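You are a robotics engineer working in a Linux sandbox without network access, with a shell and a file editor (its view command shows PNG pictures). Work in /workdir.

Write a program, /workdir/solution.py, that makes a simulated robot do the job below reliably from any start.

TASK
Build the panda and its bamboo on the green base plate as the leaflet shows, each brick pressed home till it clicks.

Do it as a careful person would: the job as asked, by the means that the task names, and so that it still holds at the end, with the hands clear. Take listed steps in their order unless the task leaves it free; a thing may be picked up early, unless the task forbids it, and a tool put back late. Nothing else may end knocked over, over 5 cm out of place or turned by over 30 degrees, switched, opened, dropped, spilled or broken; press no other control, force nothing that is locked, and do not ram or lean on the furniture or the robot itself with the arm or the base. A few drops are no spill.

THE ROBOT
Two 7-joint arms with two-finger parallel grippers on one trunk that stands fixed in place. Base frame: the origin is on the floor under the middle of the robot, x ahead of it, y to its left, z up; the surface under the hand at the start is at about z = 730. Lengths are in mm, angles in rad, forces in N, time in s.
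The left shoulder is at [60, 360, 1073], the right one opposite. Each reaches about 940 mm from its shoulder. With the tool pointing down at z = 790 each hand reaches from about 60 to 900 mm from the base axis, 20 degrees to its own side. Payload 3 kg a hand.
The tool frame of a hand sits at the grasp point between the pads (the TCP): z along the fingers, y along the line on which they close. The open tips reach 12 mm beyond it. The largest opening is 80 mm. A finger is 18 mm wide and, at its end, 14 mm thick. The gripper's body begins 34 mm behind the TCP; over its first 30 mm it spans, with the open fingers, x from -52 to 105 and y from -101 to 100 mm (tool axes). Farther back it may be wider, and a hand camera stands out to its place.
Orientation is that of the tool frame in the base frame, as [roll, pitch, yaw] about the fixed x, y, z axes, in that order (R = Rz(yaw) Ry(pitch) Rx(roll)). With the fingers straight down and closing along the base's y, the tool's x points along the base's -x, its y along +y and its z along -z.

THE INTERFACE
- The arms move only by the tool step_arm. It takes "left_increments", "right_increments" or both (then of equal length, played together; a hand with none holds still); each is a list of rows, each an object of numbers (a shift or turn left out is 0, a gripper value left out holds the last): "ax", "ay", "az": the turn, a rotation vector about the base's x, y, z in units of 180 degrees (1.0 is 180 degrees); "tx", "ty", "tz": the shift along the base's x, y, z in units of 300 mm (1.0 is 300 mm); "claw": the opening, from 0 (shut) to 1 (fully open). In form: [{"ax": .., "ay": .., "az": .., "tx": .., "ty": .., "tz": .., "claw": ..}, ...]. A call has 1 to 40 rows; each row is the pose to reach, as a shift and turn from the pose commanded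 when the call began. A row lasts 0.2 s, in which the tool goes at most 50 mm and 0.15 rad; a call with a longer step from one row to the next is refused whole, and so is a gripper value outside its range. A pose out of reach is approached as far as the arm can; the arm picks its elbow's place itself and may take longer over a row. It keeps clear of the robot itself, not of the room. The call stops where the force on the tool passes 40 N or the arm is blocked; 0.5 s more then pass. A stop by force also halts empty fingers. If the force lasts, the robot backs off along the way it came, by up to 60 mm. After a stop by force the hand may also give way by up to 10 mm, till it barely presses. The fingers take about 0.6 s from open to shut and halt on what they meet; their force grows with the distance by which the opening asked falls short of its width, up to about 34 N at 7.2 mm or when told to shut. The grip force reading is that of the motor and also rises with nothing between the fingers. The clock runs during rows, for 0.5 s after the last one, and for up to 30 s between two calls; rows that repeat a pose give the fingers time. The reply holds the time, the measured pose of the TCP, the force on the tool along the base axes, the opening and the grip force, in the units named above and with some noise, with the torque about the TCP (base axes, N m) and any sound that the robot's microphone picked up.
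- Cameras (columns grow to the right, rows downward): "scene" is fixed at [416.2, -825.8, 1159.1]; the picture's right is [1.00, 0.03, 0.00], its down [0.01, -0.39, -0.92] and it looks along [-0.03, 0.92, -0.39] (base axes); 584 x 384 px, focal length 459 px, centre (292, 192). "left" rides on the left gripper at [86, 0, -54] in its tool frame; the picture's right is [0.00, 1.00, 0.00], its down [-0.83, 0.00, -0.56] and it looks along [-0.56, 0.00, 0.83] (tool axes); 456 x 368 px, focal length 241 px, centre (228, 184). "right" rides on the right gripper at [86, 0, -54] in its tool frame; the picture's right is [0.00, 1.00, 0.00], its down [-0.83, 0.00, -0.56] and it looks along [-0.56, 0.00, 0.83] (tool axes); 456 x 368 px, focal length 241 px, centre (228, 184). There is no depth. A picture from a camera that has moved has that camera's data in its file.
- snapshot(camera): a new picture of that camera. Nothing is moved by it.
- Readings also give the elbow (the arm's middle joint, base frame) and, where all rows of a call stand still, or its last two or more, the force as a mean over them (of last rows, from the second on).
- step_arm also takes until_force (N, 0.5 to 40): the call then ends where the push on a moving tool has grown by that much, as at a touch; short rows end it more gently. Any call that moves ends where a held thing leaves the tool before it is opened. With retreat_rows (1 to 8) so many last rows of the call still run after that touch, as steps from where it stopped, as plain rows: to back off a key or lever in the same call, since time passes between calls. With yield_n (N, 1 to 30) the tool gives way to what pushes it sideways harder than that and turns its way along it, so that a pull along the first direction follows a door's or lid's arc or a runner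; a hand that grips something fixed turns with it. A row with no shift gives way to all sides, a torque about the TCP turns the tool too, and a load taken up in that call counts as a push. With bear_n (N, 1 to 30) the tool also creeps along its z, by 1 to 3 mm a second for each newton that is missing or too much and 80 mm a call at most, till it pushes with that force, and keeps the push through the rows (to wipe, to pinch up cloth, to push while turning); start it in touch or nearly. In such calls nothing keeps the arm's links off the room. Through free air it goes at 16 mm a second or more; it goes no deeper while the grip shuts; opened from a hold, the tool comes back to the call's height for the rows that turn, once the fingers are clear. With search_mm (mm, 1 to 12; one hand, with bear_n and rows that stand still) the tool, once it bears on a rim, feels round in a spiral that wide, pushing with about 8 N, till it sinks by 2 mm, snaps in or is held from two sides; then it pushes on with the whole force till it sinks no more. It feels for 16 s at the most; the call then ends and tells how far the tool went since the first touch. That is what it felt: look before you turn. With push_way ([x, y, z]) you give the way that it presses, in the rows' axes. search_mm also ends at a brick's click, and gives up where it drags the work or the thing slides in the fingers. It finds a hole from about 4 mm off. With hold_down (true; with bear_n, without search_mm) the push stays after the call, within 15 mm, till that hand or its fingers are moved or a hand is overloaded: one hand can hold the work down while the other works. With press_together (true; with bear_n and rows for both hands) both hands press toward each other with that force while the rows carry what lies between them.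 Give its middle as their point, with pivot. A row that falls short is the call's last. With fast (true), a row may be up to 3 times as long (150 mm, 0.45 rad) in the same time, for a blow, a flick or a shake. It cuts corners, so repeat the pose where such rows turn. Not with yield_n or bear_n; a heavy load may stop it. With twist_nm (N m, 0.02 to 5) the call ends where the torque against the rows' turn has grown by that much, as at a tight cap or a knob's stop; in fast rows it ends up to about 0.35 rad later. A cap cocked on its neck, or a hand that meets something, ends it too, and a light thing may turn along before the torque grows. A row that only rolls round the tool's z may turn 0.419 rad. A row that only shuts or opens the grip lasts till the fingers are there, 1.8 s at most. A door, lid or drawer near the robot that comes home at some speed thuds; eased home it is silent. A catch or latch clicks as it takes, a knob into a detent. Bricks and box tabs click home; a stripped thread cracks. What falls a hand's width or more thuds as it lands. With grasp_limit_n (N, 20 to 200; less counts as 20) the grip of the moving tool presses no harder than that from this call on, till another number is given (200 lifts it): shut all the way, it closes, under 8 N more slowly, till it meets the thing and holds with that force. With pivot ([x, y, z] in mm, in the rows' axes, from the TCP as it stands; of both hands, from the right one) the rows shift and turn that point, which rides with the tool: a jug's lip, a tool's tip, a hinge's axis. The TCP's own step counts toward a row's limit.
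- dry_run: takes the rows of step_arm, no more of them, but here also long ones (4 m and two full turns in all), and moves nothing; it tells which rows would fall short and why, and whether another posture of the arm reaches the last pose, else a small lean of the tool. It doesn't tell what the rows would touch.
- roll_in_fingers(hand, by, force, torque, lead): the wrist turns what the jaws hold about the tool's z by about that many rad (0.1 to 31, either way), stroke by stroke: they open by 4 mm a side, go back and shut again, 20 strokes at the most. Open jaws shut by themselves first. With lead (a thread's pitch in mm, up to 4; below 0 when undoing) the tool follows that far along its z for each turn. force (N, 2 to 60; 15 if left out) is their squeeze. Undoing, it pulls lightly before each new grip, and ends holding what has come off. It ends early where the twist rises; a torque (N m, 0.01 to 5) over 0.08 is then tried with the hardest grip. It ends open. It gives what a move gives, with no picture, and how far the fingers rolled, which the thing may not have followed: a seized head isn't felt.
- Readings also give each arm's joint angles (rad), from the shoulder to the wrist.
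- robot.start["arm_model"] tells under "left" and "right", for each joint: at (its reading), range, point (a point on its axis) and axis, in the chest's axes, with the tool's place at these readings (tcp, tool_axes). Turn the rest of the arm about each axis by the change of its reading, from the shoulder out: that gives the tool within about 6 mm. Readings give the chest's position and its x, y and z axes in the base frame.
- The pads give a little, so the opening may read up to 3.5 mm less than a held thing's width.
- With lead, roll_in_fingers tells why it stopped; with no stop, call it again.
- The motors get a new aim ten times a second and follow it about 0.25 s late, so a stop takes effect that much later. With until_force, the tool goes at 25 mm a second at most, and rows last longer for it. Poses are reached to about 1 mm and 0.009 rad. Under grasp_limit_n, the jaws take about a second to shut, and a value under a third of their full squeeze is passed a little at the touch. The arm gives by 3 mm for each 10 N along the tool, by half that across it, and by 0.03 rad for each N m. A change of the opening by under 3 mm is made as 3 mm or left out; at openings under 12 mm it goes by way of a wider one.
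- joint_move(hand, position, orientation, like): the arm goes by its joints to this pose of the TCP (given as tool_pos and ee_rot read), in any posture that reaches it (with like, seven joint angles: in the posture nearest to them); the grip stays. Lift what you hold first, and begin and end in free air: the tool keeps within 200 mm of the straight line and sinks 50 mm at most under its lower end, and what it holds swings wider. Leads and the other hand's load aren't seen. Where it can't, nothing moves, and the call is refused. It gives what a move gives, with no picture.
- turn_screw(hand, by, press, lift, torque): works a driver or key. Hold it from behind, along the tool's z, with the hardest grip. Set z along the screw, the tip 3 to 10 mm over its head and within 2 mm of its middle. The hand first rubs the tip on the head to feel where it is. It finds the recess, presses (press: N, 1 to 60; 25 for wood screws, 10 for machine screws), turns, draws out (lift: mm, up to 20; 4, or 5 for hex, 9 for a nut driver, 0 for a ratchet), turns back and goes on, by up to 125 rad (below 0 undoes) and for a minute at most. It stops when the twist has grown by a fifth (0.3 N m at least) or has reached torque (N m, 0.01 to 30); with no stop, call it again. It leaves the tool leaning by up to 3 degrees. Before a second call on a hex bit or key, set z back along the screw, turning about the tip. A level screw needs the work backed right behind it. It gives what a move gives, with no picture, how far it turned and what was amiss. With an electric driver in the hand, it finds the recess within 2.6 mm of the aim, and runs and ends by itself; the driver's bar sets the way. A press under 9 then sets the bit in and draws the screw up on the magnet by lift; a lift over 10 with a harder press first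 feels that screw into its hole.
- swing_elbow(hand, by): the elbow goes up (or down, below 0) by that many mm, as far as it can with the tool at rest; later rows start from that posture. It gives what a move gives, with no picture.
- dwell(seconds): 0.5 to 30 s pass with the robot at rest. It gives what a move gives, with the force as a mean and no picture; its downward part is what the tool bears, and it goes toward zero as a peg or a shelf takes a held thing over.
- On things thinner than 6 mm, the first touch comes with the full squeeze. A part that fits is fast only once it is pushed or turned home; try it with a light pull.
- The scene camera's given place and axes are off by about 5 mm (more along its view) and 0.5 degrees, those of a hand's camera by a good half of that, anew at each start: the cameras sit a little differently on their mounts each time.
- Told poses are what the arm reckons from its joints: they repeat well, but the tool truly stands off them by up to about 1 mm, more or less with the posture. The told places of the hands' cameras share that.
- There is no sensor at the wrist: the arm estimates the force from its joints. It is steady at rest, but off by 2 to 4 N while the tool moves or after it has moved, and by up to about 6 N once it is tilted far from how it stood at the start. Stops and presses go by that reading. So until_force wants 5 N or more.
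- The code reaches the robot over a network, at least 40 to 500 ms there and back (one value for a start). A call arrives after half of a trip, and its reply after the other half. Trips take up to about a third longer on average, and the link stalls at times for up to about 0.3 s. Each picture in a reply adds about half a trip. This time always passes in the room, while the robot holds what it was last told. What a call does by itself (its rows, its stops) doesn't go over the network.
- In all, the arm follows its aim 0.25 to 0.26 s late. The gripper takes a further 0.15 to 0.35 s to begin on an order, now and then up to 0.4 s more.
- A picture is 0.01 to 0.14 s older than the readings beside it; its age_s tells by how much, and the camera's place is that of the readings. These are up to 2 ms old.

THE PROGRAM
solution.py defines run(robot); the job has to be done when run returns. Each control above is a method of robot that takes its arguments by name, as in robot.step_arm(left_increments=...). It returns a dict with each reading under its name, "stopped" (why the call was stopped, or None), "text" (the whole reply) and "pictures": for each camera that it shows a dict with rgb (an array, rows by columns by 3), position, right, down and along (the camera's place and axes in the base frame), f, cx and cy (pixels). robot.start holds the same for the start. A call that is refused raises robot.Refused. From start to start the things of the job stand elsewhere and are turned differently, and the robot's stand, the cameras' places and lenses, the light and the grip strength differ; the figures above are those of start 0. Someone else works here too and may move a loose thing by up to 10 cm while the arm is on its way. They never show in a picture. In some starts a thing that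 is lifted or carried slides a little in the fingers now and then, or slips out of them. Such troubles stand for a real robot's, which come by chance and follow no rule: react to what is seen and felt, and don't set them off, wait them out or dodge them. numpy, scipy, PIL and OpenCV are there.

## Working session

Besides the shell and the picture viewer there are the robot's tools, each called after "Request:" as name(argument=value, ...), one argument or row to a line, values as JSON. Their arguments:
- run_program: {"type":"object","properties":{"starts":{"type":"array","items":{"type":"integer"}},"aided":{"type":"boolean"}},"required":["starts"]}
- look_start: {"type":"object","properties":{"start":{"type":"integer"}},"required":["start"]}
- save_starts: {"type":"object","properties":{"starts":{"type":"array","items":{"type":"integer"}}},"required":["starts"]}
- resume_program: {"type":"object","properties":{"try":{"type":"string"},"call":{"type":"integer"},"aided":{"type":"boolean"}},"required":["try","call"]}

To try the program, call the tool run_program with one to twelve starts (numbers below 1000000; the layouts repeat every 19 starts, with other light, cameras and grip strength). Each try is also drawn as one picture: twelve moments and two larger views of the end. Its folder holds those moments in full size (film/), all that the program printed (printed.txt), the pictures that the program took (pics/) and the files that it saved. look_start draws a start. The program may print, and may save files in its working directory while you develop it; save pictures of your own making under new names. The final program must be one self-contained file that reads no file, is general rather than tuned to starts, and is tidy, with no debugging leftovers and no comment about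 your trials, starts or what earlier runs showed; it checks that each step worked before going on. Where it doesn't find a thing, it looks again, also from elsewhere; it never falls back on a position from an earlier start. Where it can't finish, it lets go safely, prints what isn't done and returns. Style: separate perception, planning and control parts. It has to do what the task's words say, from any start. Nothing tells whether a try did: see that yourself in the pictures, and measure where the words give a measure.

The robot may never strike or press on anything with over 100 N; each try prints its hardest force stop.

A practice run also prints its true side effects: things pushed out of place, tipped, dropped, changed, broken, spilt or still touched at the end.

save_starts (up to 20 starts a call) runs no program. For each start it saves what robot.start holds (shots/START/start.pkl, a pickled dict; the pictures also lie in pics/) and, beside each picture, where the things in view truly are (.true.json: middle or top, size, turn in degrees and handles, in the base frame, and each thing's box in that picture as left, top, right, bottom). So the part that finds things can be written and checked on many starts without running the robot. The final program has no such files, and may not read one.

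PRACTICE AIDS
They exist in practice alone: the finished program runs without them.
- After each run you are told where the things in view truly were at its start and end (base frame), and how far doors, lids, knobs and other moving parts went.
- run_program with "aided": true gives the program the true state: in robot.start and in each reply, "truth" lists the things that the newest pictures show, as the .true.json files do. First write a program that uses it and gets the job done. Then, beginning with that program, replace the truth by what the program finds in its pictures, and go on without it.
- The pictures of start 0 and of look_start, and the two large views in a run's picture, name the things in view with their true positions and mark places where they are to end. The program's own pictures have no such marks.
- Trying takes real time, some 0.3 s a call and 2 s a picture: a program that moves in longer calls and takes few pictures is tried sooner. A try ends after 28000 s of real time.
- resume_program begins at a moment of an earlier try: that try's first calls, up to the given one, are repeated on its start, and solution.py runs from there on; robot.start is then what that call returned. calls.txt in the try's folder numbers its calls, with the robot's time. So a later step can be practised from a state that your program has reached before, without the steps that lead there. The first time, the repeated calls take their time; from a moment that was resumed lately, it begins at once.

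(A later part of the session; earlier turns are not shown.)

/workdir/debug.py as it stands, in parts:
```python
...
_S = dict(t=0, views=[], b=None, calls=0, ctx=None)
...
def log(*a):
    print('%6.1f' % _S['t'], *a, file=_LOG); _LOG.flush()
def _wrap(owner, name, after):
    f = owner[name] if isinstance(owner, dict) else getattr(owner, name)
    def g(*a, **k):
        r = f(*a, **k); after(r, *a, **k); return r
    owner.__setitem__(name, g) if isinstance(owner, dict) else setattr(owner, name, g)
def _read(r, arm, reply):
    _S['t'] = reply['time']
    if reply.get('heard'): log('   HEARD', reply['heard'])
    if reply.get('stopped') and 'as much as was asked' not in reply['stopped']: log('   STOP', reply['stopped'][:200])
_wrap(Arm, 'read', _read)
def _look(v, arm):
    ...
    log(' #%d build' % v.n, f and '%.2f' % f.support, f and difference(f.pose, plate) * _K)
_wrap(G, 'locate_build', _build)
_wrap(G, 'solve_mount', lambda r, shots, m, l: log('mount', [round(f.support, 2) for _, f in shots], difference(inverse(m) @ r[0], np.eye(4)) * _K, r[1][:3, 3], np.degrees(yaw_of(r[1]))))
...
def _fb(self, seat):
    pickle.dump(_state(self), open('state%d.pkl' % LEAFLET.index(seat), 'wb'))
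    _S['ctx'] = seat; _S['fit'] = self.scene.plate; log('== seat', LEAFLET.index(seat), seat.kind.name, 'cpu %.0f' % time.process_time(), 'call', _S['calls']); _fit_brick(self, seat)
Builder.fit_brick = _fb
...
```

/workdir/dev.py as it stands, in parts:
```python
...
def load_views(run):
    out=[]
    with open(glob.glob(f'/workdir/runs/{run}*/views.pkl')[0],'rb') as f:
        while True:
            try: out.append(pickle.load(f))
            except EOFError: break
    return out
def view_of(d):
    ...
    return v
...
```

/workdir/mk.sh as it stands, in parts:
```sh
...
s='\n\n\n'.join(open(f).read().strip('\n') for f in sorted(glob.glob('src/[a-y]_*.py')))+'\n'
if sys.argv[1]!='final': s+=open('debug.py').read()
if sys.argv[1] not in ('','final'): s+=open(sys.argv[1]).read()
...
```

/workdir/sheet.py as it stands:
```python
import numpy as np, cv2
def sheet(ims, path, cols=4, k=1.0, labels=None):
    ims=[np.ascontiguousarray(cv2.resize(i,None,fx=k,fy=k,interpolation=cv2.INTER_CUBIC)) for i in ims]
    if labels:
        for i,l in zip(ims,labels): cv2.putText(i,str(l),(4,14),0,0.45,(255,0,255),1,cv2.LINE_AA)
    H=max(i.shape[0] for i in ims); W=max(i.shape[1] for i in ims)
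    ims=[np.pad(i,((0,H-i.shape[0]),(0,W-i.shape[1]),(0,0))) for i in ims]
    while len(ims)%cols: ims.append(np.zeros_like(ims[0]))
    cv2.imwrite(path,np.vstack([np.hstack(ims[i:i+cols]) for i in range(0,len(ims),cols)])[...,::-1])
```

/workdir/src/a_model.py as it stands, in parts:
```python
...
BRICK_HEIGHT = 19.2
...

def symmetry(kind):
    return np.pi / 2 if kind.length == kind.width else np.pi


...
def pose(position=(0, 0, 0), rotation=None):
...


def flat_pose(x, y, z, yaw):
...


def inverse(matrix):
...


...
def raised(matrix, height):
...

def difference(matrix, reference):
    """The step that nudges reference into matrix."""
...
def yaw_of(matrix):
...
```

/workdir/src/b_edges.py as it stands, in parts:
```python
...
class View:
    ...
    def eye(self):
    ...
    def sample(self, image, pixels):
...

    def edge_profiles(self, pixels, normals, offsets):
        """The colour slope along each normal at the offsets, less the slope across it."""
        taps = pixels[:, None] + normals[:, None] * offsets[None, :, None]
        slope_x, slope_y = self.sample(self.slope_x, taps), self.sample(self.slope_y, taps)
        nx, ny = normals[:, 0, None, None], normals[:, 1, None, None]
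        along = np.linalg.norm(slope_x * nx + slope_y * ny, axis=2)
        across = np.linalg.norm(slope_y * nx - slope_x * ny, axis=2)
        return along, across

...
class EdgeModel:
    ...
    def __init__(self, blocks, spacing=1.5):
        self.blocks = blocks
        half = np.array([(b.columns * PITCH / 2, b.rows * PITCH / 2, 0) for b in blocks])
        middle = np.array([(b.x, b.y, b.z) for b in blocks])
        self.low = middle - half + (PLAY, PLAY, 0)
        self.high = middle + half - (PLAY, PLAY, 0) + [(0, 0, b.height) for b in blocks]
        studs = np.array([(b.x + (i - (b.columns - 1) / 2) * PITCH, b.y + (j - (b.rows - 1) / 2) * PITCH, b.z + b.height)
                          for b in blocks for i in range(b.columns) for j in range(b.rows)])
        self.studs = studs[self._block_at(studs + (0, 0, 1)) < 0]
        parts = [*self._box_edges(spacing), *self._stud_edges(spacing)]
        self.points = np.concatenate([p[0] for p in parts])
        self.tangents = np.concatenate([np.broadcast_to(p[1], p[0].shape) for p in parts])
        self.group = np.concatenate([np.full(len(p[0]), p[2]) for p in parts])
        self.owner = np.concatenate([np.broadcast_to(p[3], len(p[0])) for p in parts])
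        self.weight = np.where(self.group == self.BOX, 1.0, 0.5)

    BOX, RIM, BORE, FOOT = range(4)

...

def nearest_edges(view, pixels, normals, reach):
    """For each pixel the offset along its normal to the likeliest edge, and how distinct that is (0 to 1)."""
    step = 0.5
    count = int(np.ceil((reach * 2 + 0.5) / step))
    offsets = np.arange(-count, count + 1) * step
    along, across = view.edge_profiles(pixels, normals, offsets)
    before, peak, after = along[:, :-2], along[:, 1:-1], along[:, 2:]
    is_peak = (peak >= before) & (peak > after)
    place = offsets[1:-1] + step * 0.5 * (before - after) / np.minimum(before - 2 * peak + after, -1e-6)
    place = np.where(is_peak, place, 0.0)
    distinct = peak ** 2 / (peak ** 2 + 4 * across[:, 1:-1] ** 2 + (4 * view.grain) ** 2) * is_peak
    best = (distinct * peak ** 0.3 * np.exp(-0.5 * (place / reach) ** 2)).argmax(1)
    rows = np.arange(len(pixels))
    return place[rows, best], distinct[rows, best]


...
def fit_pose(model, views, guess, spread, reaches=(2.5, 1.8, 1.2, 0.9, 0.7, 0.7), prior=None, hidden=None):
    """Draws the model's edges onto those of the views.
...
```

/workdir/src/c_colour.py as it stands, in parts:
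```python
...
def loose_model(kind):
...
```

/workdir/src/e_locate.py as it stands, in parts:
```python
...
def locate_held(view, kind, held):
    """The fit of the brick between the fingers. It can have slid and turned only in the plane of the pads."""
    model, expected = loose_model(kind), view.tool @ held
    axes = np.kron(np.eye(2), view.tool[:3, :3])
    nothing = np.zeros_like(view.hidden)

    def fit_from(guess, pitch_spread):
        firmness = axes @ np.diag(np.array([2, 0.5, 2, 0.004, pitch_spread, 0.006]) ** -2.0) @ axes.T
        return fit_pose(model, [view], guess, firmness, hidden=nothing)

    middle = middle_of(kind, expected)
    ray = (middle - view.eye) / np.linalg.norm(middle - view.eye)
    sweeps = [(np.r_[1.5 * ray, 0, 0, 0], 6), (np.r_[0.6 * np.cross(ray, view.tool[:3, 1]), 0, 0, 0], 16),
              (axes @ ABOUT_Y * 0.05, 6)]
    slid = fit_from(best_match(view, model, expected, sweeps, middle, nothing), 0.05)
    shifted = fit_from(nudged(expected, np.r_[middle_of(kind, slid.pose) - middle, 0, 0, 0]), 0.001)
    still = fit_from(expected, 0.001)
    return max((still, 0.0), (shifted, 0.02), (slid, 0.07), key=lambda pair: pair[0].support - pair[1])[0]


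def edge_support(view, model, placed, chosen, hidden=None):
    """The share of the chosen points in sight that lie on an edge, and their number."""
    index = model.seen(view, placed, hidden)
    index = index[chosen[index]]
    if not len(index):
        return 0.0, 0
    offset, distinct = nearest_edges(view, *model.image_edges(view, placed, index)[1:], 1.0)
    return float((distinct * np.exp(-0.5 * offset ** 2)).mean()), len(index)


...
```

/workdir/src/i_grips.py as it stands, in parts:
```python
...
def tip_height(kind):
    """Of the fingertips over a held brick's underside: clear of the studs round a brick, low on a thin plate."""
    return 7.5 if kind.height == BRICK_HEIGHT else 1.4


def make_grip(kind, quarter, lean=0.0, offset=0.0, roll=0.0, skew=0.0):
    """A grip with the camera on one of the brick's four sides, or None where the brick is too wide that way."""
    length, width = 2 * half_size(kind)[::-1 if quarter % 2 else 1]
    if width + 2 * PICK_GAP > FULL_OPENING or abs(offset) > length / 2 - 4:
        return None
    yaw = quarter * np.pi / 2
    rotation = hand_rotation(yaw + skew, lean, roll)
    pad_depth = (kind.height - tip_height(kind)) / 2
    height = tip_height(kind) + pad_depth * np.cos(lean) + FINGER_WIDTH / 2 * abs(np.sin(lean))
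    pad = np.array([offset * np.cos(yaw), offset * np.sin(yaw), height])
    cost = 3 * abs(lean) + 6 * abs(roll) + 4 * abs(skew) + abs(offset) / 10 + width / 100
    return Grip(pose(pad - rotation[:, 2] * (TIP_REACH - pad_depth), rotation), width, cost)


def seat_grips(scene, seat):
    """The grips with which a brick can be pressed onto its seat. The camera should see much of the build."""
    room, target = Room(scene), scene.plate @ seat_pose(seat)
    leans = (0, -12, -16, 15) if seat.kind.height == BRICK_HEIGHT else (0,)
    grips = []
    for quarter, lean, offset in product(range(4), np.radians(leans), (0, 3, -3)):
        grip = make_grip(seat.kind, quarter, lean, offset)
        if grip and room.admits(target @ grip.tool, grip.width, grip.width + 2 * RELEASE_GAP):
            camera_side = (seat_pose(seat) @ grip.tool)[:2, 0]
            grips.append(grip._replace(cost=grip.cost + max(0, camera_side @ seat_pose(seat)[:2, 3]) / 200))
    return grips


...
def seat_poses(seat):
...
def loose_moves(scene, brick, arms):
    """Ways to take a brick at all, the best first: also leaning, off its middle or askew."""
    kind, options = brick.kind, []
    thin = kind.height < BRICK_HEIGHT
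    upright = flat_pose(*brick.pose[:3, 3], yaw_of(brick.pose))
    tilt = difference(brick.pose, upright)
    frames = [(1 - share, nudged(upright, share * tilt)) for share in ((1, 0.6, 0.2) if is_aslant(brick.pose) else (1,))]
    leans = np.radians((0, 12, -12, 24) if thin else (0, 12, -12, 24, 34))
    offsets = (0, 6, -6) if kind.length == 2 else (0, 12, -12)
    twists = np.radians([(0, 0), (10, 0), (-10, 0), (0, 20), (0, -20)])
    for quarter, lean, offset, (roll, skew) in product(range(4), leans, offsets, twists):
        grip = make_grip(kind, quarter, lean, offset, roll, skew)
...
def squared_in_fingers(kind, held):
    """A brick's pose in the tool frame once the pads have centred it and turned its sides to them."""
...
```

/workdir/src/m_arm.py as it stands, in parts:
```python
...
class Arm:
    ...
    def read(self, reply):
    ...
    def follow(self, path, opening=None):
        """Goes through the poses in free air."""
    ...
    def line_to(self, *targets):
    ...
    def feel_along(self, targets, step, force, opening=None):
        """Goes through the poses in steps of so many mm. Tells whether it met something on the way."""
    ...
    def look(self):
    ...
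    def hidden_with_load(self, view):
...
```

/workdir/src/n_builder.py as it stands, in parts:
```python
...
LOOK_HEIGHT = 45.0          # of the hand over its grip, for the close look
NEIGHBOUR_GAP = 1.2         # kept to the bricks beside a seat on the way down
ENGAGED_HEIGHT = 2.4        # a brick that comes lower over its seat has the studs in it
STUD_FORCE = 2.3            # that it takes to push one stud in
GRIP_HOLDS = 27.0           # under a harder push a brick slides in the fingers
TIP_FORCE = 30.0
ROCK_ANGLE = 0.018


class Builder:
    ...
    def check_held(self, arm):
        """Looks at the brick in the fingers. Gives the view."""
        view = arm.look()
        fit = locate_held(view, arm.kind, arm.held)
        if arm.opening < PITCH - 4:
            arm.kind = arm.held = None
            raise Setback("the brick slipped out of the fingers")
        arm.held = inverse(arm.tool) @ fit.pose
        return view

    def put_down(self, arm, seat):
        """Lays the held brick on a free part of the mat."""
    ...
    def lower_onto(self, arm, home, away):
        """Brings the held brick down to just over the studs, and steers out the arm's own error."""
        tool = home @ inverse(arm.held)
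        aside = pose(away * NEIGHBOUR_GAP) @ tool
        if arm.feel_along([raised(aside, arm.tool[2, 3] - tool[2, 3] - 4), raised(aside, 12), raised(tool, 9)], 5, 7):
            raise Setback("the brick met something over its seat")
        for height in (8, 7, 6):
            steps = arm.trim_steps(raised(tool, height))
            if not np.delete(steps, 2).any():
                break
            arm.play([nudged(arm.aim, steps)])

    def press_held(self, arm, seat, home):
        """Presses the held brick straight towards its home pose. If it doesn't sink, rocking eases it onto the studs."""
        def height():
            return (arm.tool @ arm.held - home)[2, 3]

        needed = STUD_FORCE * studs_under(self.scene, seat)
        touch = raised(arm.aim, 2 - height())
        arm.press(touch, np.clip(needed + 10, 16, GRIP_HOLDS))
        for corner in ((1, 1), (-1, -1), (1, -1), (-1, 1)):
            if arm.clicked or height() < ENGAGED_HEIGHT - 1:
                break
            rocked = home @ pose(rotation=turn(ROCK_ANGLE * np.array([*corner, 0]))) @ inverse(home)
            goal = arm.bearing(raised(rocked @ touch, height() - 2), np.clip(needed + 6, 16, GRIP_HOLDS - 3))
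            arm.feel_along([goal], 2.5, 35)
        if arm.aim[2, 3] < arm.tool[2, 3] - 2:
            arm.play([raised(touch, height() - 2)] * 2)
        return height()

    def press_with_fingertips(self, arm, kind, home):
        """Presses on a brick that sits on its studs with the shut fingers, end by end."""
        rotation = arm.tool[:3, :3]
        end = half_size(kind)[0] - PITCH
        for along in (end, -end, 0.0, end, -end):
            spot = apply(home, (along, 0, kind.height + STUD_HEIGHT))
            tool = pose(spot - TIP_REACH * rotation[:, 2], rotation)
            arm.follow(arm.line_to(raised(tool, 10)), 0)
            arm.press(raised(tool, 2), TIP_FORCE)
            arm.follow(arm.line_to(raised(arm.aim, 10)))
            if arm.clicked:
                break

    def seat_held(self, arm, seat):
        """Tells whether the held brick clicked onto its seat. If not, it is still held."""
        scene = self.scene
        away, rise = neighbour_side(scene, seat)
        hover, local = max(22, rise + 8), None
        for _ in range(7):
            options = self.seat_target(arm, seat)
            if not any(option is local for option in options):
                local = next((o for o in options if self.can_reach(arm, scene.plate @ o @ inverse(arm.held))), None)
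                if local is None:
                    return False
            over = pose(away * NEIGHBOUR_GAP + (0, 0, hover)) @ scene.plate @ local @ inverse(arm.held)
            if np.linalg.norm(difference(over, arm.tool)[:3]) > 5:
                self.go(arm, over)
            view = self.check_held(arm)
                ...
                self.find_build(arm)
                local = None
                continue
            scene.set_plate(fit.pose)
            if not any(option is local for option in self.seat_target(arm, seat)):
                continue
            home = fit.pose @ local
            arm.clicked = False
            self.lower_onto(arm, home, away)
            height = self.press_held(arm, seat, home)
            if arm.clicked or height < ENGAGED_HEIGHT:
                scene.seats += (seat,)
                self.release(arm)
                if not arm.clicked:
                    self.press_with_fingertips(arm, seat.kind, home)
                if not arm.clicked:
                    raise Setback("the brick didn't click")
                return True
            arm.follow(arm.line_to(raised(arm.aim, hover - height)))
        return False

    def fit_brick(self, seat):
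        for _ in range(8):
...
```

```bash
cd /workdir; cat > t.py <<'EOF'
exec(open('dev.py').read())
import sys
def firsts(run):
    V=load_views(run); return [d for p,d in zip(V,V[1:]) if d['by']=='check_held' and p['by']=='approach']
sel=firsts('013')+firsts('018')+firsts('020')[:20]
old=nearest_edges
def make(k,box_only=True):
    def ne(view,pixels,normals,reach):
        step=0.5; count=int(np.ceil((reach*2+1.0)/step)); offsets=np.arange(-count,count+1)*step
        taps = pixels[:, None] + normals[:, None] * offsets[None, :, None]
        sx, sy = view.sample(view.slope_x, taps), view.sample(view.slope_y, taps)
        nx, ny = normals[:, 0, None, None], normals[:, 1, None, None]
        s=sx*nx+sy*ny; across=np.linalg.norm(sy*nx-sx*ny,axis=2)
        along=np.sqrt((s**2).sum(2)+k*k*(np.gradient(s,step,axis=1)**2).sum(2))
        before, peak, after = along[:, :-2], along[:, 1:-1], along[:, 2:]
        is_peak = (peak >= before) & (peak > after)
        place = offsets[1:-1] + step * 0.5 * (before - after) / np.minimum(before - 2 * peak + after, -1e-6)
        place = np.where(is_peak, place, 0.0)
        distinct = peak ** 2 / (peak ** 2 + 4 * across[:, 1:-1] ** 2 + (4 * view.grain) ** 2) * is_peak
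        best = (distinct * peak ** 0.3 * np.exp(-0.5 * (place / reach) ** 2)).argmax(1)
        rows = np.arange(len(pixels))
        return place[rows, best], distinct[rows, best]
    return ne
for d in sel:
    v=view_of(d); m=loose_model(v.kind); axes=np.kron(np.eye(2),v.tool[:3,:3]); line='%3d %-16s'%(d['n'],d['kind'])
    for k in (0,0.85,1.1):
        nearest_edges=make(k)
        for ps in (0.001,0.05):
            firm=axes@np.diag(np.array([2,.5,2,0.05 if v.kind.height<9 else .004,ps,.006])**-2.)@axes.T
            f=fit_pose(m,[v],v.tool@v.held,firm,hidden=v.hidden*0); e=difference(inverse(v.tool)@f.pose,v.held)
            line+=' |%.2f x%5.1f z%5.1f r%3.0f'%(f.support,e[0],e[2],e[3]*1e3) if ps<.01 else ' (%.2f p%4.0f)'%(f.support,e[4]*1e3)
    print(line)
EOF
python3 t.py
```

```text
 15 white 2x2 brick  |0.71 x  0.1 z -0.3 r  1 (0.71 p  -3) |0.70 x  0.2 z -0.3 r  1 (0.71 p  -3) |0.67 x  0.2 z -0.3 r  1 (0.67 p  -5)
 17 black 2x4 brick  |0.36 x -0.2 z -0.5 r  0 (0.39 p -18) |0.43 x -0.6 z -1.1 r  3 (0.35 p -17) |0.42 x -0.6 z -0.9 r  3 (0.42 p  -2)
 15 white 2x2 brick  |0.69 x  0.9 z -0.7 r  0 (0.69 p  -0) |0.68 x  0.9 z -0.7 r  1 (0.68 p  -0) |0.67 x  0.9 z -0.6 r -0 (0.68 p  -6)
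 17 black 2x4 brick  |0.40 x  0.3 z -1.1 r -1 (0.39 p  -7) |0.35 x  0.3 z -1.2 r -2 (0.35 p  -1) |0.40 x  0.2 z -1.1 r -2 (0.40 p   5)
 19 black 2x4 brick  |0.60 x -0.8 z -0.5 r -0 (0.61 p  11) |0.60 x -0.7 z -0.5 r -0 (0.60 p   9) |0.61 x -0.4 z -0.6 r  0 (0.61 p   3)
 21 white 2x4 brick  |0.67 x  1.2 z -0.7 r  0 (0.69 p  -6) |0.66 x  1.1 z -0.7 r  1 (0.66 p  -4) |0.71 x  1.1 z -0.7 r  0 (0.71 p   0)
 24 white 2x2 plate  |0.61 x -0.9 z  0.5 r 13 (0.66 p  23) |0.61 x -0.8 z  0.4 r 12 (0.65 p  23) |0.57 x -0.2 z -0.2 r 11 (0.63 p  24)
 27 white 2x2 plate  |0.65 x -0.3 z -1.6 r-18 (0.65 p  -2) |0.62 x -0.3 z -1.6 r-18 (0.62 p  -2) |0.61 x -0.2 z -1.7 r-16 (0.32 p -47)
 31 white 2x2 plate  |0.61 x -0.4 z -1.3 r 62 (0.61 p  -7) |0.59 x -0.3 z -1.4 r 61 (0.59 p  -6) |0.58 x -0.1 z -1.5 r 59 (0.57 p -10)
 35 white 2x2 plate  |0.61 x -0.5 z  0.2 r -3 (0.63 p -10) |0.58 x -0.4 z  0.3 r  4 (0.59 p  -9) |0.52 x -0.4 z  0.2 r  8 (0.54 p -10)
 40 white 2x2 plate  |0.31 x -0.4 z -1.0 r  6 (0.32 p  -7) |0.30 x -0.6 z -0.9 r  5 (0.31 p  -9) |0.31 x -0.9 z -0.6 r  4 (0.33 p  -9)
 43 white 2x2 plate  |0.57 x -0.3 z -1.3 r 45 (0.58 p  -9) |0.55 x -0.2 z -1.4 r 45 (0.56 p  -7) |0.54 x  0.1 z -1.5 r 41 (0.56 p -12)
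 47 white 2x2 plate  |0.61 x -0.4 z -1.3 r 21 (0.61 p  -4) |0.59 x -0.3 z -1.3 r 20 (0.60 p  -4) |0.58 x -0.0 z -1.5 r 14 (0.58 p  -9)
 51 white 2x2 plate  |0.58 x -0.5 z  0.1 r  7 (0.58 p   0) |0.54 x -0.5 z  0.1 r  6 (0.55 p   5) |0.56 x -0.2 z -0.1 r  4 (0.56 p  -7)
  2 white 2x2 plate  |0.66 x  0.4 z -1.3 r -3 (0.66 p   1) |0.66 x  0.4 z -1.3 r -3 (0.66 p   2) |0.64 x  0.5 z -1.3 r -7 (0.65 p  -7)
  5 white 2x2 plate  |0.57 x -0.2 z -1.2 r 49 (0.58 p -10) |0.54 x -0.1 z -1.3 r 50 (0.55 p -10) |0.54 x -0.0 z -1.3 r 47 (0.56 p -14)
  7 white 2x2 plate  |0.34 x -0.0 z -1.0 r  9 (0.35 p   9) |0.33 x -0.1 z -1.0 r 10 (0.33 p   7) |0.32 x -0.1 z -1.0 r 10 (0.32 p   9)
 10 white 2x2 plate  |0.64 x -0.2 z -1.3 r 48 (0.65 p -10) |0.61 x -0.2 z -1.4 r 47 (0.61 p  -7) |0.60 x -0.3 z -1.3 r 45 (0.60 p  -5)
 12 black 2x6 brick  |0.58 x -0.2 z -0.3 r -0 (0.65 p -11) |0.57 x -0.2 z -0.3 r  0 (0.66 p -12) |0.56 x -0.2 z -0.3 r -0 (0.64 p -12)
 15 black 2x6 brick  |0.61 x -0.2 z -0.4 r  1 (0.66 p  -7) |0.60 x -0.2 z -0.4 r  1 (0.66 p  -7) |0.58 x -0.3 z -0.3 r  1 (0.63 p  -7)
 17 white 2x6 brick  |0.71 x -0.0 z -0.5 r -1 (0.71 p  -0) |0.69 x -0.0 z -0.5 r -1 (0.69 p   0) |0.66 x -0.0 z -0.5 r -1 (0.67 p   2)
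 19 white 2x2 brick  |0.27 x  0.3 z  0.4 r  0 (0.75 p   7) |0.73 x  0.2 z  1.8 r  0 (0.75 p   8) |0.71 x  0.3 z  1.7 r  0 (0.73 p  10)
 21 black 1x2 brick  |0.62 x -1.1 z  0.5 r  0 (0.72 p -30) |0.61 x -1.1 z  0.5 r  1 (0.66 p  28) |0.68 x -1.0 z  0.3 r  1 (0.68 p  12)
 25 black 1x2 brick  |0.64 x -0.7 z -0.4 r  0 (0.74 p -30) |0.64 x -0.6 z -0.5 r  0 (0.69 p  29) |0.69 x -0.5 z -0.8 r  1 (0.72 p  11)
 29 black 1x2 brick  |0.60 x -1.1 z -0.5 r  1 (0.68 p -31) |0.59 x -1.1 z -0.5 r  1 (0.66 p  26) |0.66 x -1.1 z -0.6 r  1 (0.67 p  11)
 33 black 1x2 brick  |0.66 x -0.9 z  0.3 r  0 (0.72 p  24) |0.64 x -0.7 z  0.0 r  0 (0.70 p  21) |0.70 x -0.9 z  0.3 r  1 (0.71 p   6)
 35 black 1x2 brick  |0.60 x -0.7 z  1.9 r  0 (0.70 p  36) |0.62 x -0.8 z  2.0 r  1 (0.69 p  31) |0.67 x -0.4 z  1.7 r  1 (0.73 p  14)
 46 black 1x2 brick  |0.61 x -1.6 z -0.5 r -0 (0.70 p -29) |0.62 x -1.4 z -0.7 r  0 (0.68 p  28) |0.66 x -1.4 z -0.8 r  0 (0.68 p  11)
 56 black 1x2 brick  |0.27 x  0.0 z -0.9 r  0 (0.43 p   6) |0.26 x  0.1 z -1.3 r  0 (0.20 p  -0) |0.22 x -0.8 z -0.1 r -0 (0.22 p  -3)
 66 black 1x2 brick  |0.61 x -1.3 z -0.5 r -0 (0.63 p -25) |0.61 x -1.3 z -0.5 r -0 (0.61 p   5) |0.65 x -1.2 z -0.5 r -0 (0.65 p  -0)
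 76 black 1x2 brick  |0.68 x -1.8 z -0.3 r  1 (0.69 p  15) |0.68 x -1.7 z -0.3 r  1 (0.69 p  13) |0.68 x -1.7 z -0.3 r  1 (0.67 p   7)
 86 black 1x2 brick  |0.65 x -2.0 z -0.2 r  1 (0.71 p -39) |0.68 x -1.9 z -0.3 r  1 (0.69 p  17) |0.70 x -2.0 z -0.2 r  1 (0.68 p   0)
 96 black 1x2 brick  |0.58 x -1.4 z -0.2 r  1 (0.56 p -29) |0.58 x -1.5 z -0.2 r  1 (0.60 p  21) |0.57 x -1.2 z -0.3 r  1 (0.59 p   7)
106 black 1x2 brick  |0.68 x -1.2 z  0.6 r  1 (0.70 p  19) |0.66 x -1.0 z  0.3 r  1 (0.69 p  14) |0.70 x -1.3 z  0.7 r  1 (0.70 p  -4)
```

```bash
cd /workdir; python3 - <<'EOF'
p='src/b_edges.py'; s=open(p).read()
s=s.replace('''    def edge_profiles(self, pixels, normals, offsets):
        """The colour slope along each normal at the offsets, less the slope across it."""''','''    def edge_profiles(self, pixels, normals, offsets, glint):
        """The strength of the edge along each normal at the offsets, and of what runs across it.

        With glint (pixels), a thin bright line counts as one edge at its middle, not as two beside it.
        """''')
s=s.replace('''        along = np.linalg.norm(slope_x * nx + slope_y * ny, axis=2)
        across = np.linalg.norm(slope_y * nx - slope_x * ny, axis=2)
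        return along, across''','''        slope = slope_x * nx + slope_y * ny
        bend = np.gradient(slope, offsets[1] - offsets[0], axis=1) * np.float32(glint)[:, None, None]
        return np.sqrt((slope ** 2 + bend ** 2).sum(2)), np.linalg.norm(slope_y * nx - slope_x * ny, axis=2)''')
s=s.replace('''        self.weight = np.where(self.group == self.BOX, 1.0, 0.5)
''','''        self.weight = np.where(self.group == self.BOX, 1.0, 0.5)
        self.glint = np.where(self.group == self.BOX, 1.1, 0.0)
''')
s=s.replace("def nearest_edges(view, pixels, normals, reach):","def nearest_edges(view, pixels, normals, glint, reach):")
s=s.replace("count = int(np.ceil((reach * 2 + 0.5) / step))","count = int(np.ceil((reach * 2 + 1) / step))")
s=s.replace("view.edge_profiles(pixels, normals, offsets)","view.edge_profiles(pixels, normals, offsets, glint)")
s=s.replace("nearest_edges(view, pixels, normals, reach)\n            depth","nearest_edges(view, pixels, normals, model.glint[index], reach)\n            depth")
open(p,'w').write(s)
p='src/e_locate.py'; s=open(p).read()
s=s.replace("placed, index)[1:], 1.0)","placed, index)[1:], model.glint[index], 1.0)")
s=s.replace('''    """The fit of the brick between the fingers. It can have slid and turned only in the plane of the pads."""''','''    """The fit of the brick between the fingers. It slides and turns in the plane of the pads; a thin plate also cocks."""''')
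s=s.replace("np.array([2, 0.5, 2, 0.004, pitch_spread, 0.006])","np.array([2, 0.5, 2, 0.05 if is_thin(kind) else 0.006, pitch_spread, 0.006])")
open(p,'w').write(s)
p='src/a_model.py'; s=open(p).read()
s=s.replace('''def symmetry(kind):''','''def is_thin(kind):
    return kind.height < BRICK_HEIGHT


def symmetry(kind):''')
open(p,'w').write(s)
p='src/i_grips.py'; s=open(p).read()
s=s.replace("return 7.5 if kind.height == BRICK_HEIGHT else 1.4","return 1.4 if is_thin(kind) else 7.5")
s=s.replace("leans = (0, -12, -16, 15) if seat.kind.height == BRICK_HEIGHT else (0,)","leans = (0,) if is_thin(seat.kind) else (0, -12, -16, 15)")
s=s.replace("thin = kind.height < BRICK_HEIGHT","thin = is_thin(kind)")
s=s.replace("np.radians(leans), (0, 3, -3))","np.radians(leans), (0, 4.5, -4.5))")
s=s.replace("abs(offset) > length / 2 - 4:","abs(offset) > length / 2 - 3.5:")
open(p,'w').write(s)

p='src/n_builder.py'; s=open(p).read()
s=s.replace('''        arm.held = inverse(arm.tool) @ fit.pose
''','''        arm.held = inverse(arm.tool) @ fit.pose
        if is_thin(arm.kind):
            arm.held = squared_in_fingers(arm.kind, arm.held)
''')
s=s.replace('''        tool = home @ inverse(arm.held)
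        aside = pose(away * NEIGHBOUR_GAP) @ tool
        if arm.feel_along([raised(aside, arm.tool[2, 3] - tool[2, 3] - 4), raised(aside, 12), raised(tool, 9)], 5, 7):''','''        aside, tool = (pose(away * gap) @ home @ inverse(arm.held) for gap in (NEIGHBOUR_GAP, -NEIGHBOUR_PUSH))
        if arm.feel_along([raised(aside, arm.tool[2, 3] - tool[2, 3] - 4), raised(aside, 12), raised(tool, 9)], 5, 7):''')
s=s.replace("NEIGHBOUR_GAP = 1.2         # kept to the bricks beside a seat on the way down\n","NEIGHBOUR_GAP = 2.5         # kept to the bricks beside a seat on the way down\nNEIGHBOUR_PUSH = 0.5        # then they serve as a guide\n")
s=s.replace('''        for corner in ((1, 1), (-1, -1), (1, -1), (-1, 1)):
            if arm.clicked or height() < ENGAGED_HEIGHT - 1:''','''        for corner in ((1, 1), (-1, -1), (1, -1), (-1, 1)):
            if arm.clicked or height() < ENGAGED_HEIGHT - 1 or needed < GRIP_HOLDS / 2:''')
s=s.replace("for along in (end, -end, 0.0, end, -end):","for along in (0.0, end / 2, -end / 2, 0.0, end, -end, 0.0):")
s=s.replace('''        hover, local = max(22, rise + 8), None
        for _ in range(7):
''','''        hover, local, offsets = max(22, rise + 8), None, list(SEARCH_OFFSETS)
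        for _ in range(len(offsets) + 3):
''')
s=s.replace('''            self.lower_onto(arm, home, away)
''','''            self.lower_onto(arm, pose(flat_pose(0, 0, 0, yaw_of(arm.tool))[:3, :2] @ offsets.pop(0)) @ home, away)
''')
s=s.replace('''            arm.follow(arm.line_to(raised(arm.aim, hover - height)))
''','''            arm.follow(arm.line_to(raised(arm.aim, hover - height)))
            if not offsets:
                break
''')
s=s.replace("ROCK_ANGLE = 0.018\n","ROCK_ANGLE = 0.018\nSEARCH_OFFSETS = ((0, 0), (-1.1, 0), (1.1, 0), (0, 1), (0, -1), (-2.2, 0), (2.2, 0))    # along the hand's x and y\n")
open(p,'w').write(s)

p='debug.py'; s=open(p).read()
s+='''_release = Builder.release
def _rel2(self, arm):
    sc = self.scene
    if arm.clicked and _S['ctx'] in sc.seats and _S.get('truth', 1):
        v = arm.look(); f = _locate_build0(v, sc.seats[:-1], sc.plate, arm.hidden_with_load(v))
        if f:
            true = min((inverse(arm.tool) @ f.pose @ l for l in seat_poses(_S['ctx'])), key=lambda h: np.abs(difference(h, arm.held)[3:]).max())
            log(' #%d TRUE-held' % v.n, '%.2f' % f.support, difference(true, arm.held) * _K, 'vs pick', difference(true, _S['picked'])[:3])
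    _release(self, arm)
Builder.release = _rel2
_wrap(Builder, 'pick', lambda r, b, m: _S.__setitem__('picked', m.arm.held))
'''
s=s.replace("_wrap(G, 'locate_build', _build)","_locate_build0 = locate_build\n_wrap(G, 'locate_build', _build)")
s=s.replace('''    _S['t'] = reply['time']
''','''    _S['t'] = reply['time']
    if _S.get('t0') == 0: _S['t0'] = _S['t']
    if _S['t'] > _S.get('t0', 1e9) + _S.get('patience', 170): raise SystemExit('seat takes too long')
''')
s=s.replace("    _S['ctx'] = seat;","    _S['t0'] = _S['t']; _S['ctx'] = seat;")
open(p,'w').write(s)
EOF
cat > lg <<'EOF'
#!/bin/bash
# lg RUN [from-seat]: compact log
awk -v s="${2:--1}" '/== seat/{if($4>=s)on=1} s<0||on' /workdir/runs/$1*/log.txt | grep -v "fingers\|HEARD click" | sed 's/  */ /g; s/\[ /[/g; s/\. / /g; s/\.\]/]/g; s/ brick//; s/ F \[[^]]*\] w [0-9.]*//; s/ left \[[^]]*\]//' | cut -c1-${3:-170}
EOF
chmod +x lg; ./res.py 020 10
```

```text
try 020_start0 call 327
```

```bash
cd /workdir; ls; wc -l src/*.py; cat mk.sh res.py lg debug.py
```

```text
base.py
debug.py
dev.py
exp1.py
exp2.py
exp3.py
lg
mk.sh
pics
res.py
runs
sheet.py
shots
solution.py
src
start0
t.py
v
x_head.py
x_press.py
x_q.py
x_res.py
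  162 src/a_model.py
  309 src/b_edges.py
  132 src/c_colour.py
  116 src/d_table.py
  158 src/e_locate.py
  147 src/h_path.py
  178 src/i_grips.py
  132 src/m_arm.py
  379 src/n_builder.py
 1713 total
#!/bin/bash
# mk.sh [final]: builds solution.py from src
cd /workdir
python3 - "$1" <<'PY'
import glob,sys
s='\n\n\n'.join(open(f).read().strip('\n') for f in sorted(glob.glob('src/[a-y]_*.py')))+'\n'
if sys.argv[1]!='final': s+=open('debug.py').read()
if sys.argv[1] not in ('','final'): s+=open(sys.argv[1]).read()
open('solution.py','w').write(s)
PY
mkdir -p /tmp/imp && cd /tmp/imp && python3 -c "import runpy; runpy.run_path('/workdir/solution.py')" && python3 -m pyflakes /workdir/solution.py 2>/dev/null | head
#!/usr/bin/env python3
import sys,glob,pickle,base64,zlib,subprocess
run=glob.glob(f'/workdir/runs/{sys.argv[1]}*')[0]
st=pickle.load(open(f'{run}/state{sys.argv[2]}.pkl','rb')); st['table']=pickle.load(open(f'{run}/table.pkl','rb'))
blob=base64.b64encode(zlib.compress(pickle.dumps(st))).decode()
last=sys.argv[3] if len(sys.argv)>3 else 19
open('/workdir/x_res.py','w').write(f'''
import base64
_ST = pickle.loads(zlib.decompress(base64.b64decode("{blob}")))
def _restore(self, robot):
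    _S['b'] = self; _S['calls'] = _ST['calls']; self.robot = robot = _Counted(robot); self.arms = []
    for d, tool, opening in zip(_ST['arms'], _ST['tools'], _ST['openings']):
        a = Arm.__new__(Arm); a.__dict__.update(d, robot=robot, kind=None, held=None, clicked=False, tool=tool, opening=opening); self.arms.append(a)
    sc = self.scene = Scene(); sc.level, sc.plate, sc.seats = _ST['level'], _ST['plate'], LEAFLET[:_ST['seats']]
    names = {{k.name: k for k in BRICK_KINDS}}
    sc.loose = [LooseBrick([Sighting(names[n], p, q) for n, p, q in x]) for x in _ST['loose']]
    t = sc.table = TableMap.__new__(TableMap); t.__dict__ = dict(_ST['table']); pickle.dump(_ST['table'], open('table.pkl', 'wb'))
    t.places = t.ORIGIN + t.CELL * np.dstack(np.mgrid[:t.SHAPE[0], :t.SHAPE[1]])
Builder.__init__ = _restore
Builder.explore = lambda self: None
_fb2 = Builder.fit_brick
def _fb3(self, seat):
    if LEAFLET.index(seat) >= {last}: raise SystemExit('enough')
    if LEAFLET.index(seat) >= _ST['seats']: _fb2(self, seat)
Builder.fit_brick = _fb3
''')
subprocess.run(['/workdir/mk.sh','x_res.py'])
print('try',run.split('/')[-1],'call',st['calls'])
#!/bin/bash
# lg RUN [from-seat]: compact log
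awk -v s="${2:--1}" '/== seat/{if($4>=s)on=1} s<0||on' /workdir/runs/$1*/log.txt | grep -v "fingers\|HEARD click" | sed 's/  */ /g; s/\[ /[/g; s/\. / /g; s/\.\]/]/g; s/ brick//; s/ F \[[^]]*\] w [0-9.]*//; s/ left \[[^]]*\]//' | cut -c1-${3:-170}


# ---------------- development logging (not part of the final program) ----------------
import pickle, sys, time, zlib
np.set_printoptions(precision=1, suppress=True, linewidth=200)
_K = np.array([1, 1, 1, 1e3, 1e3, 1e3])
_S = dict(t=0, views=[], b=None, calls=0, ctx=None)
_LOG = open('log.txt', 'w')
def log(*a):
    print('%6.1f' % _S['t'], *a, file=_LOG); _LOG.flush()
def _wrap(owner, name, after):
    f = owner[name] if isinstance(owner, dict) else getattr(owner, name)
    def g(*a, **k):
        r = f(*a, **k); after(r, *a, **k); return r
    owner.__setitem__(name, g) if isinstance(owner, dict) else setattr(owner, name, g)
def _read(r, arm, reply):
    _S['t'] = reply['time']
    if _S.get('t0') == 0: _S['t0'] = _S['t']
    if _S['t'] > _S.get('t0', 1e9) + _S.get('patience', 170): raise SystemExit('seat takes too long')
    if reply.get('heard'): log('   HEARD', reply['heard'])
    if reply.get('stopped') and 'as much as was asked' not in reply['stopped']: log('   STOP', reply['stopped'][:200])
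_wrap(Arm, 'read', _read)
def _look(v, arm):
    sc = _S['b'].scene
    v.n = len(_S['views']); _S['views'].append(v.n)
    with open('views.pkl', 'ab') as f:
        pickle.dump(dict(n=v.n, png=cv2.imencode('.png', v.rgb)[1], f=v.focal, cx=v.centre[0] + .5, cy=v.centre[1] + .5, tool=v.tool, mount=arm.mount, opening=arm.opening, side=arm.side,
            by=sys._getframe(2).f_code.co_name, kind=arm.kind and arm.kind.name, held=arm.held, plate=sc.plate, seats=len(sc.seats), level=sc.level, tint=arm.tint, t=_S['t']), f)
_wrap(Arm, 'look', _look)
_wrap(Arm, 'reaches', lambda r, arm, *g: r or log('   unreachable', arm.side, [(x[:3, 3], round(np.degrees(unwound(arm, x)[6] - easy_yaw(arm, x[:3, 3]))), round(180 - np.degrees(tilt_of(x))), round(float(strain(arm, x)), 1)) for x in g]))
def _feel(r, arm, targets, step, force, opening=None):
    target = targets[-1]
    log('   feel', force, 'touch' if r else 'free', 'left', (arm.tool - target)[:3, 3], 'F', arm.force, 'w', arm.opening, *_rel(arm))
def _rel(arm):
    if arm.kind and _S['ctx'] is not None:
        d = inverse(_S['fit'] @ seat_pose(_S['ctx'])) @ arm.tool @ arm.held
        if np.abs(d[:3, 3]).max() < 50:
            R = _S['fit'] @ seat_pose(_S['ctx']); R = flat_pose(0, 0, 0, yaw_of(arm.tool))[:3, :3].T @ R[:3, :3]
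            return 'rel', R @ d[:3, 3], np.r_[(R @ d[:3, 2])[:2], wrapped(yaw_of(d), np.pi / 2)] * 1e3
    return ()
_wrap(Arm, 'feel_along', _feel)
_wrap(Arm, 'set_fingers', lambda r, arm, o: log('   fingers', o, arm.opening))
G = globals()
_wrap(G, 'identify_loose', lambda s, v, t, b: log(' #%d identify' % v.n, b.kind.name, '->', s.kind.name if s.kind != b.kind else '', '%.2f' % s.quality, s.pose[:3, 3], difference(s.pose, b.pose) * _K))
_wrap(G, 'locate_held', lambda f, v, k, h: log(' #%d held' % v.n, '%.2f' % f.support, difference(inverse(v.tool) @ f.pose, h) * _K))
def _build(f, v, seats, plate, *a, **k):
    if f: _S['fit'] = f.pose
    log(' #%d build' % v.n, f and '%.2f' % f.support, f and difference(f.pose, plate) * _K)
_locate_build0 = locate_build
_wrap(G, 'locate_build', _build)
_wrap(G, 'solve_mount', lambda r, shots, m, l: log('mount', [round(f.support, 2) for _, f in shots], difference(inverse(m) @ r[0], np.eye(4)) * _K, r[1][:3, 3], np.degrees(yaw_of(r[1]))))
_wrap(Scene, 'take_stock', lambda r, sc, looks: log('stock', len(sc.loose), 'of', 19 - len(sc.seats), *['%s(%d %d %d q%.1f%s)' % (b.kind.name[0].upper() + b.kind.name[-9:-6] + 'p' * (b.kind.height < 9), *b.pose[:3, 3], b.quality, ' t%d' % np.degrees(tilt_of(b.pose)) if is_aslant(b.pose) else '') for b in sc.loose]))
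_wrap(Builder, 'choose_move', lambda r, b, seat, bricks: log(' move', r[0].arm.side, r[0].brick.kind.name, 'direct' if r[1] else 'RELOCATE', r[0].pick[:3, 3], 'w', r[0].width, 'lean', round(180 - np.degrees(tilt_of(r[0].pick)))))
_wrap(Builder, 'explore', lambda r, b: pickle.dump(b.scene.table.__dict__ | {'places': None, '_widened': {}}, open('table.pkl', 'wb')))
_fit_brick = Builder.fit_brick
def _state(b):
    sc = b.scene
    return dict(calls=_S['calls'], arms=[{k: getattr(a, k) for k in ('side', 'sign', 'shoulder', 'aim', 'mount', 'tint', 'parked')} for a in b.arms],
        tools=[a.tool for a in b.arms], openings=[a.opening for a in b.arms], level=sc.level, plate=sc.plate, seats=len(sc.seats),
        loose=[[(s.kind.name, s.pose, s.quality) for s in x.sightings.values()] for x in sc.loose])
def _fb(self, seat):
    pickle.dump(_state(self), open('state%d.pkl' % LEAFLET.index(seat), 'wb'))
    _S['t0'] = _S['t']; _S['ctx'] = seat; _S['fit'] = self.scene.plate; log('== seat', LEAFLET.index(seat), seat.kind.name, 'cpu %.0f' % time.process_time(), 'call', _S['calls']); _fit_brick(self, seat)
Builder.fit_brick = _fb
_init = Setback.__init__
def _sb(self, m):
    log('SETBACK', m); _init(self, m); _S['setbacks'] = _S.get('setbacks', 0) + 1
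    if _S['setbacks'] > _S.get('limit', 4): raise SystemExit('too many setbacks')
Setback.__init__ = _sb
_binit = Builder.__init__
class _Counted:
    def __init__(self, robot): self._r = robot
    def __getattr__(self, name):
        f = getattr(self._r, name)
        if name in ('start', 'Refused'): return f
        def g(*a, **k):
            _S['calls'] += 1; r = f(*a, **k)
            if name != 'step_arm' and r.get('heard'): log('   HEARD in', name, r['heard'])
            return r
        return g
def _bi(self, robot): _S['b'] = self; _binit(self, _Counted(robot))
Builder.__init__ = _bi
def _played(r, arm, poses, opening=None, **k):
    if sys._getframe(2).f_code.co_name in ('press_held', 'lower_onto', 'press'): log('   ', sys._getframe(2).f_code.co_name, arm.force, *_rel(arm))
_wrap(Arm, 'play', _played)
_wrap(G, 'search_build', lambda f, v, s, p, h=None: log(' #%d SEARCH' % v.n, f and difference(f.pose, p) * _K))
_release = Builder.release
def _rel2(self, arm):
    sc = self.scene
    if arm.clicked and _S['ctx'] in sc.seats and _S.get('truth', 1):
        v = arm.look(); f = _locate_build0(v, sc.seats[:-1], sc.plate, arm.hidden_with_load(v))
        if f:
            true = min((inverse(arm.tool) @ f.pose @ l for l in seat_poses(_S['ctx'])), key=lambda h: np.abs(difference(h, arm.held)[3:]).max())
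            log(' #%d TRUE-held' % v.n, '%.2f' % f.support, difference(true, arm.held) * _K, 'vs pick', difference(true, _S['picked'])[:3])
    _release(self, arm)
Builder.release = _rel2
_wrap(Builder, 'pick', lambda r, b, m: _S.__setitem__('picked', m.arm.held))
```

Request:
resume_program(
  try="020_start0",
  call=327,
)

```text
start 0: the program crashed; ended at 794 s after 163 calls; force stops 2, the hardest at 43 N; side effects: panda is still touched; picture: runs/021_start0/film.png
truly, at the start (base frame, mm): green base plate middle [515.0, 54.0, 741.0], turned 80.0 degrees; white two-by-two brick middle [341.0, 533.0, 742.0], turned 34.0 degrees; black two-by-four brick middle [335.0, 52.0, 748.0], turned -112.0 degrees; black two-by-four brick middle [626.0, -9.0, 748.0], turned 160.0 degrees; white two-by-two building plate middle [651.0, 280.0, 739.0], turned 8.0 degrees; white two-by-two building plate middle [522.0, 477.0, 740.0], turned -57.0 degrees; white two-by-four brick middle [611.0, 463.0, 748.0], turned -60.0 degrees; black two-by-six brick middle [428.0, -160.0, 748.0], turned -89.0 degrees; white two-by-six brick middle [356.0, -230.0, 748.0], turned -91.0 degrees; white two-by-two brick middle [391.0, -334.0, 748.0], turned 122.0 degrees; black one-by-two brick middle [492.0, 410.0, 748.0], turned 35.0 degrees; black one-by-two brick middle [412.0, 199.0, 748.0], turned 119.0 degrees; white one-by-two brick middle [378.0, -141.0, 748.0], turned 130.0 degrees; white one-by-two brick middle [300.0, 387.0, 748.0], turned 78.0 degrees; white two-by-six brick middle [613.0, -287.0, 748.0], turned 73.0 degrees; black two-by-two brick middle [288.0, -137.0, 748.0], turned 76.0 degrees
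truly, at the end (base frame, mm): green base plate middle [512.0, 48.0, 741.0], turned 81.0 degrees; white two-by-two brick middle [491.0, 23.0, 797.0], turned -9.0 degrees; black two-by-four brick middle [513.0, 48.0, 754.0], turned 171.0 degrees; black two-by-four brick middle [503.0, -15.0, 754.0], turned 171.0 degrees; white two-by-two building plate middle [519.0, -17.0, 767.0], turned -8.0 degrees; white two-by-two building plate middle [528.0, 46.0, 767.0], turned 172.0 degrees; white two-by-four brick middle [492.0, 19.0, 773.0], turned -99.0 degrees; black two-by-six brick middle [481.0, -43.0, 774.0], turned -97.0 degrees; white two-by-six brick middle [479.0, -55.0, 790.0], turned -97.0 degrees; black one-by-two brick middle [508.0, 123.0, 754.0], turned -35.0 degrees; black one-by-two brick middle [483.0, -1.0, 812.0], turned 172.0 degrees; white one-by-two brick middle [485.0, -22.0, 835.0], turned 172.0 degrees; white two-by-six brick middle [613.0, -287.0, 748.0], turned 73.0 degrees; black two-by-two brick middle [288.0, -137.0, 748.0], turned 76.0 degrees; green two-by-two brick middle [639.0, -168.0, 748.0], turned 120.0 degrees; green two-by-two brick middle [516.0, -352.0, 748.0], turned 10.0 degrees
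step 7: the left hand fell short of its aim
step 7: the brick didn't click
seat takes too long
```

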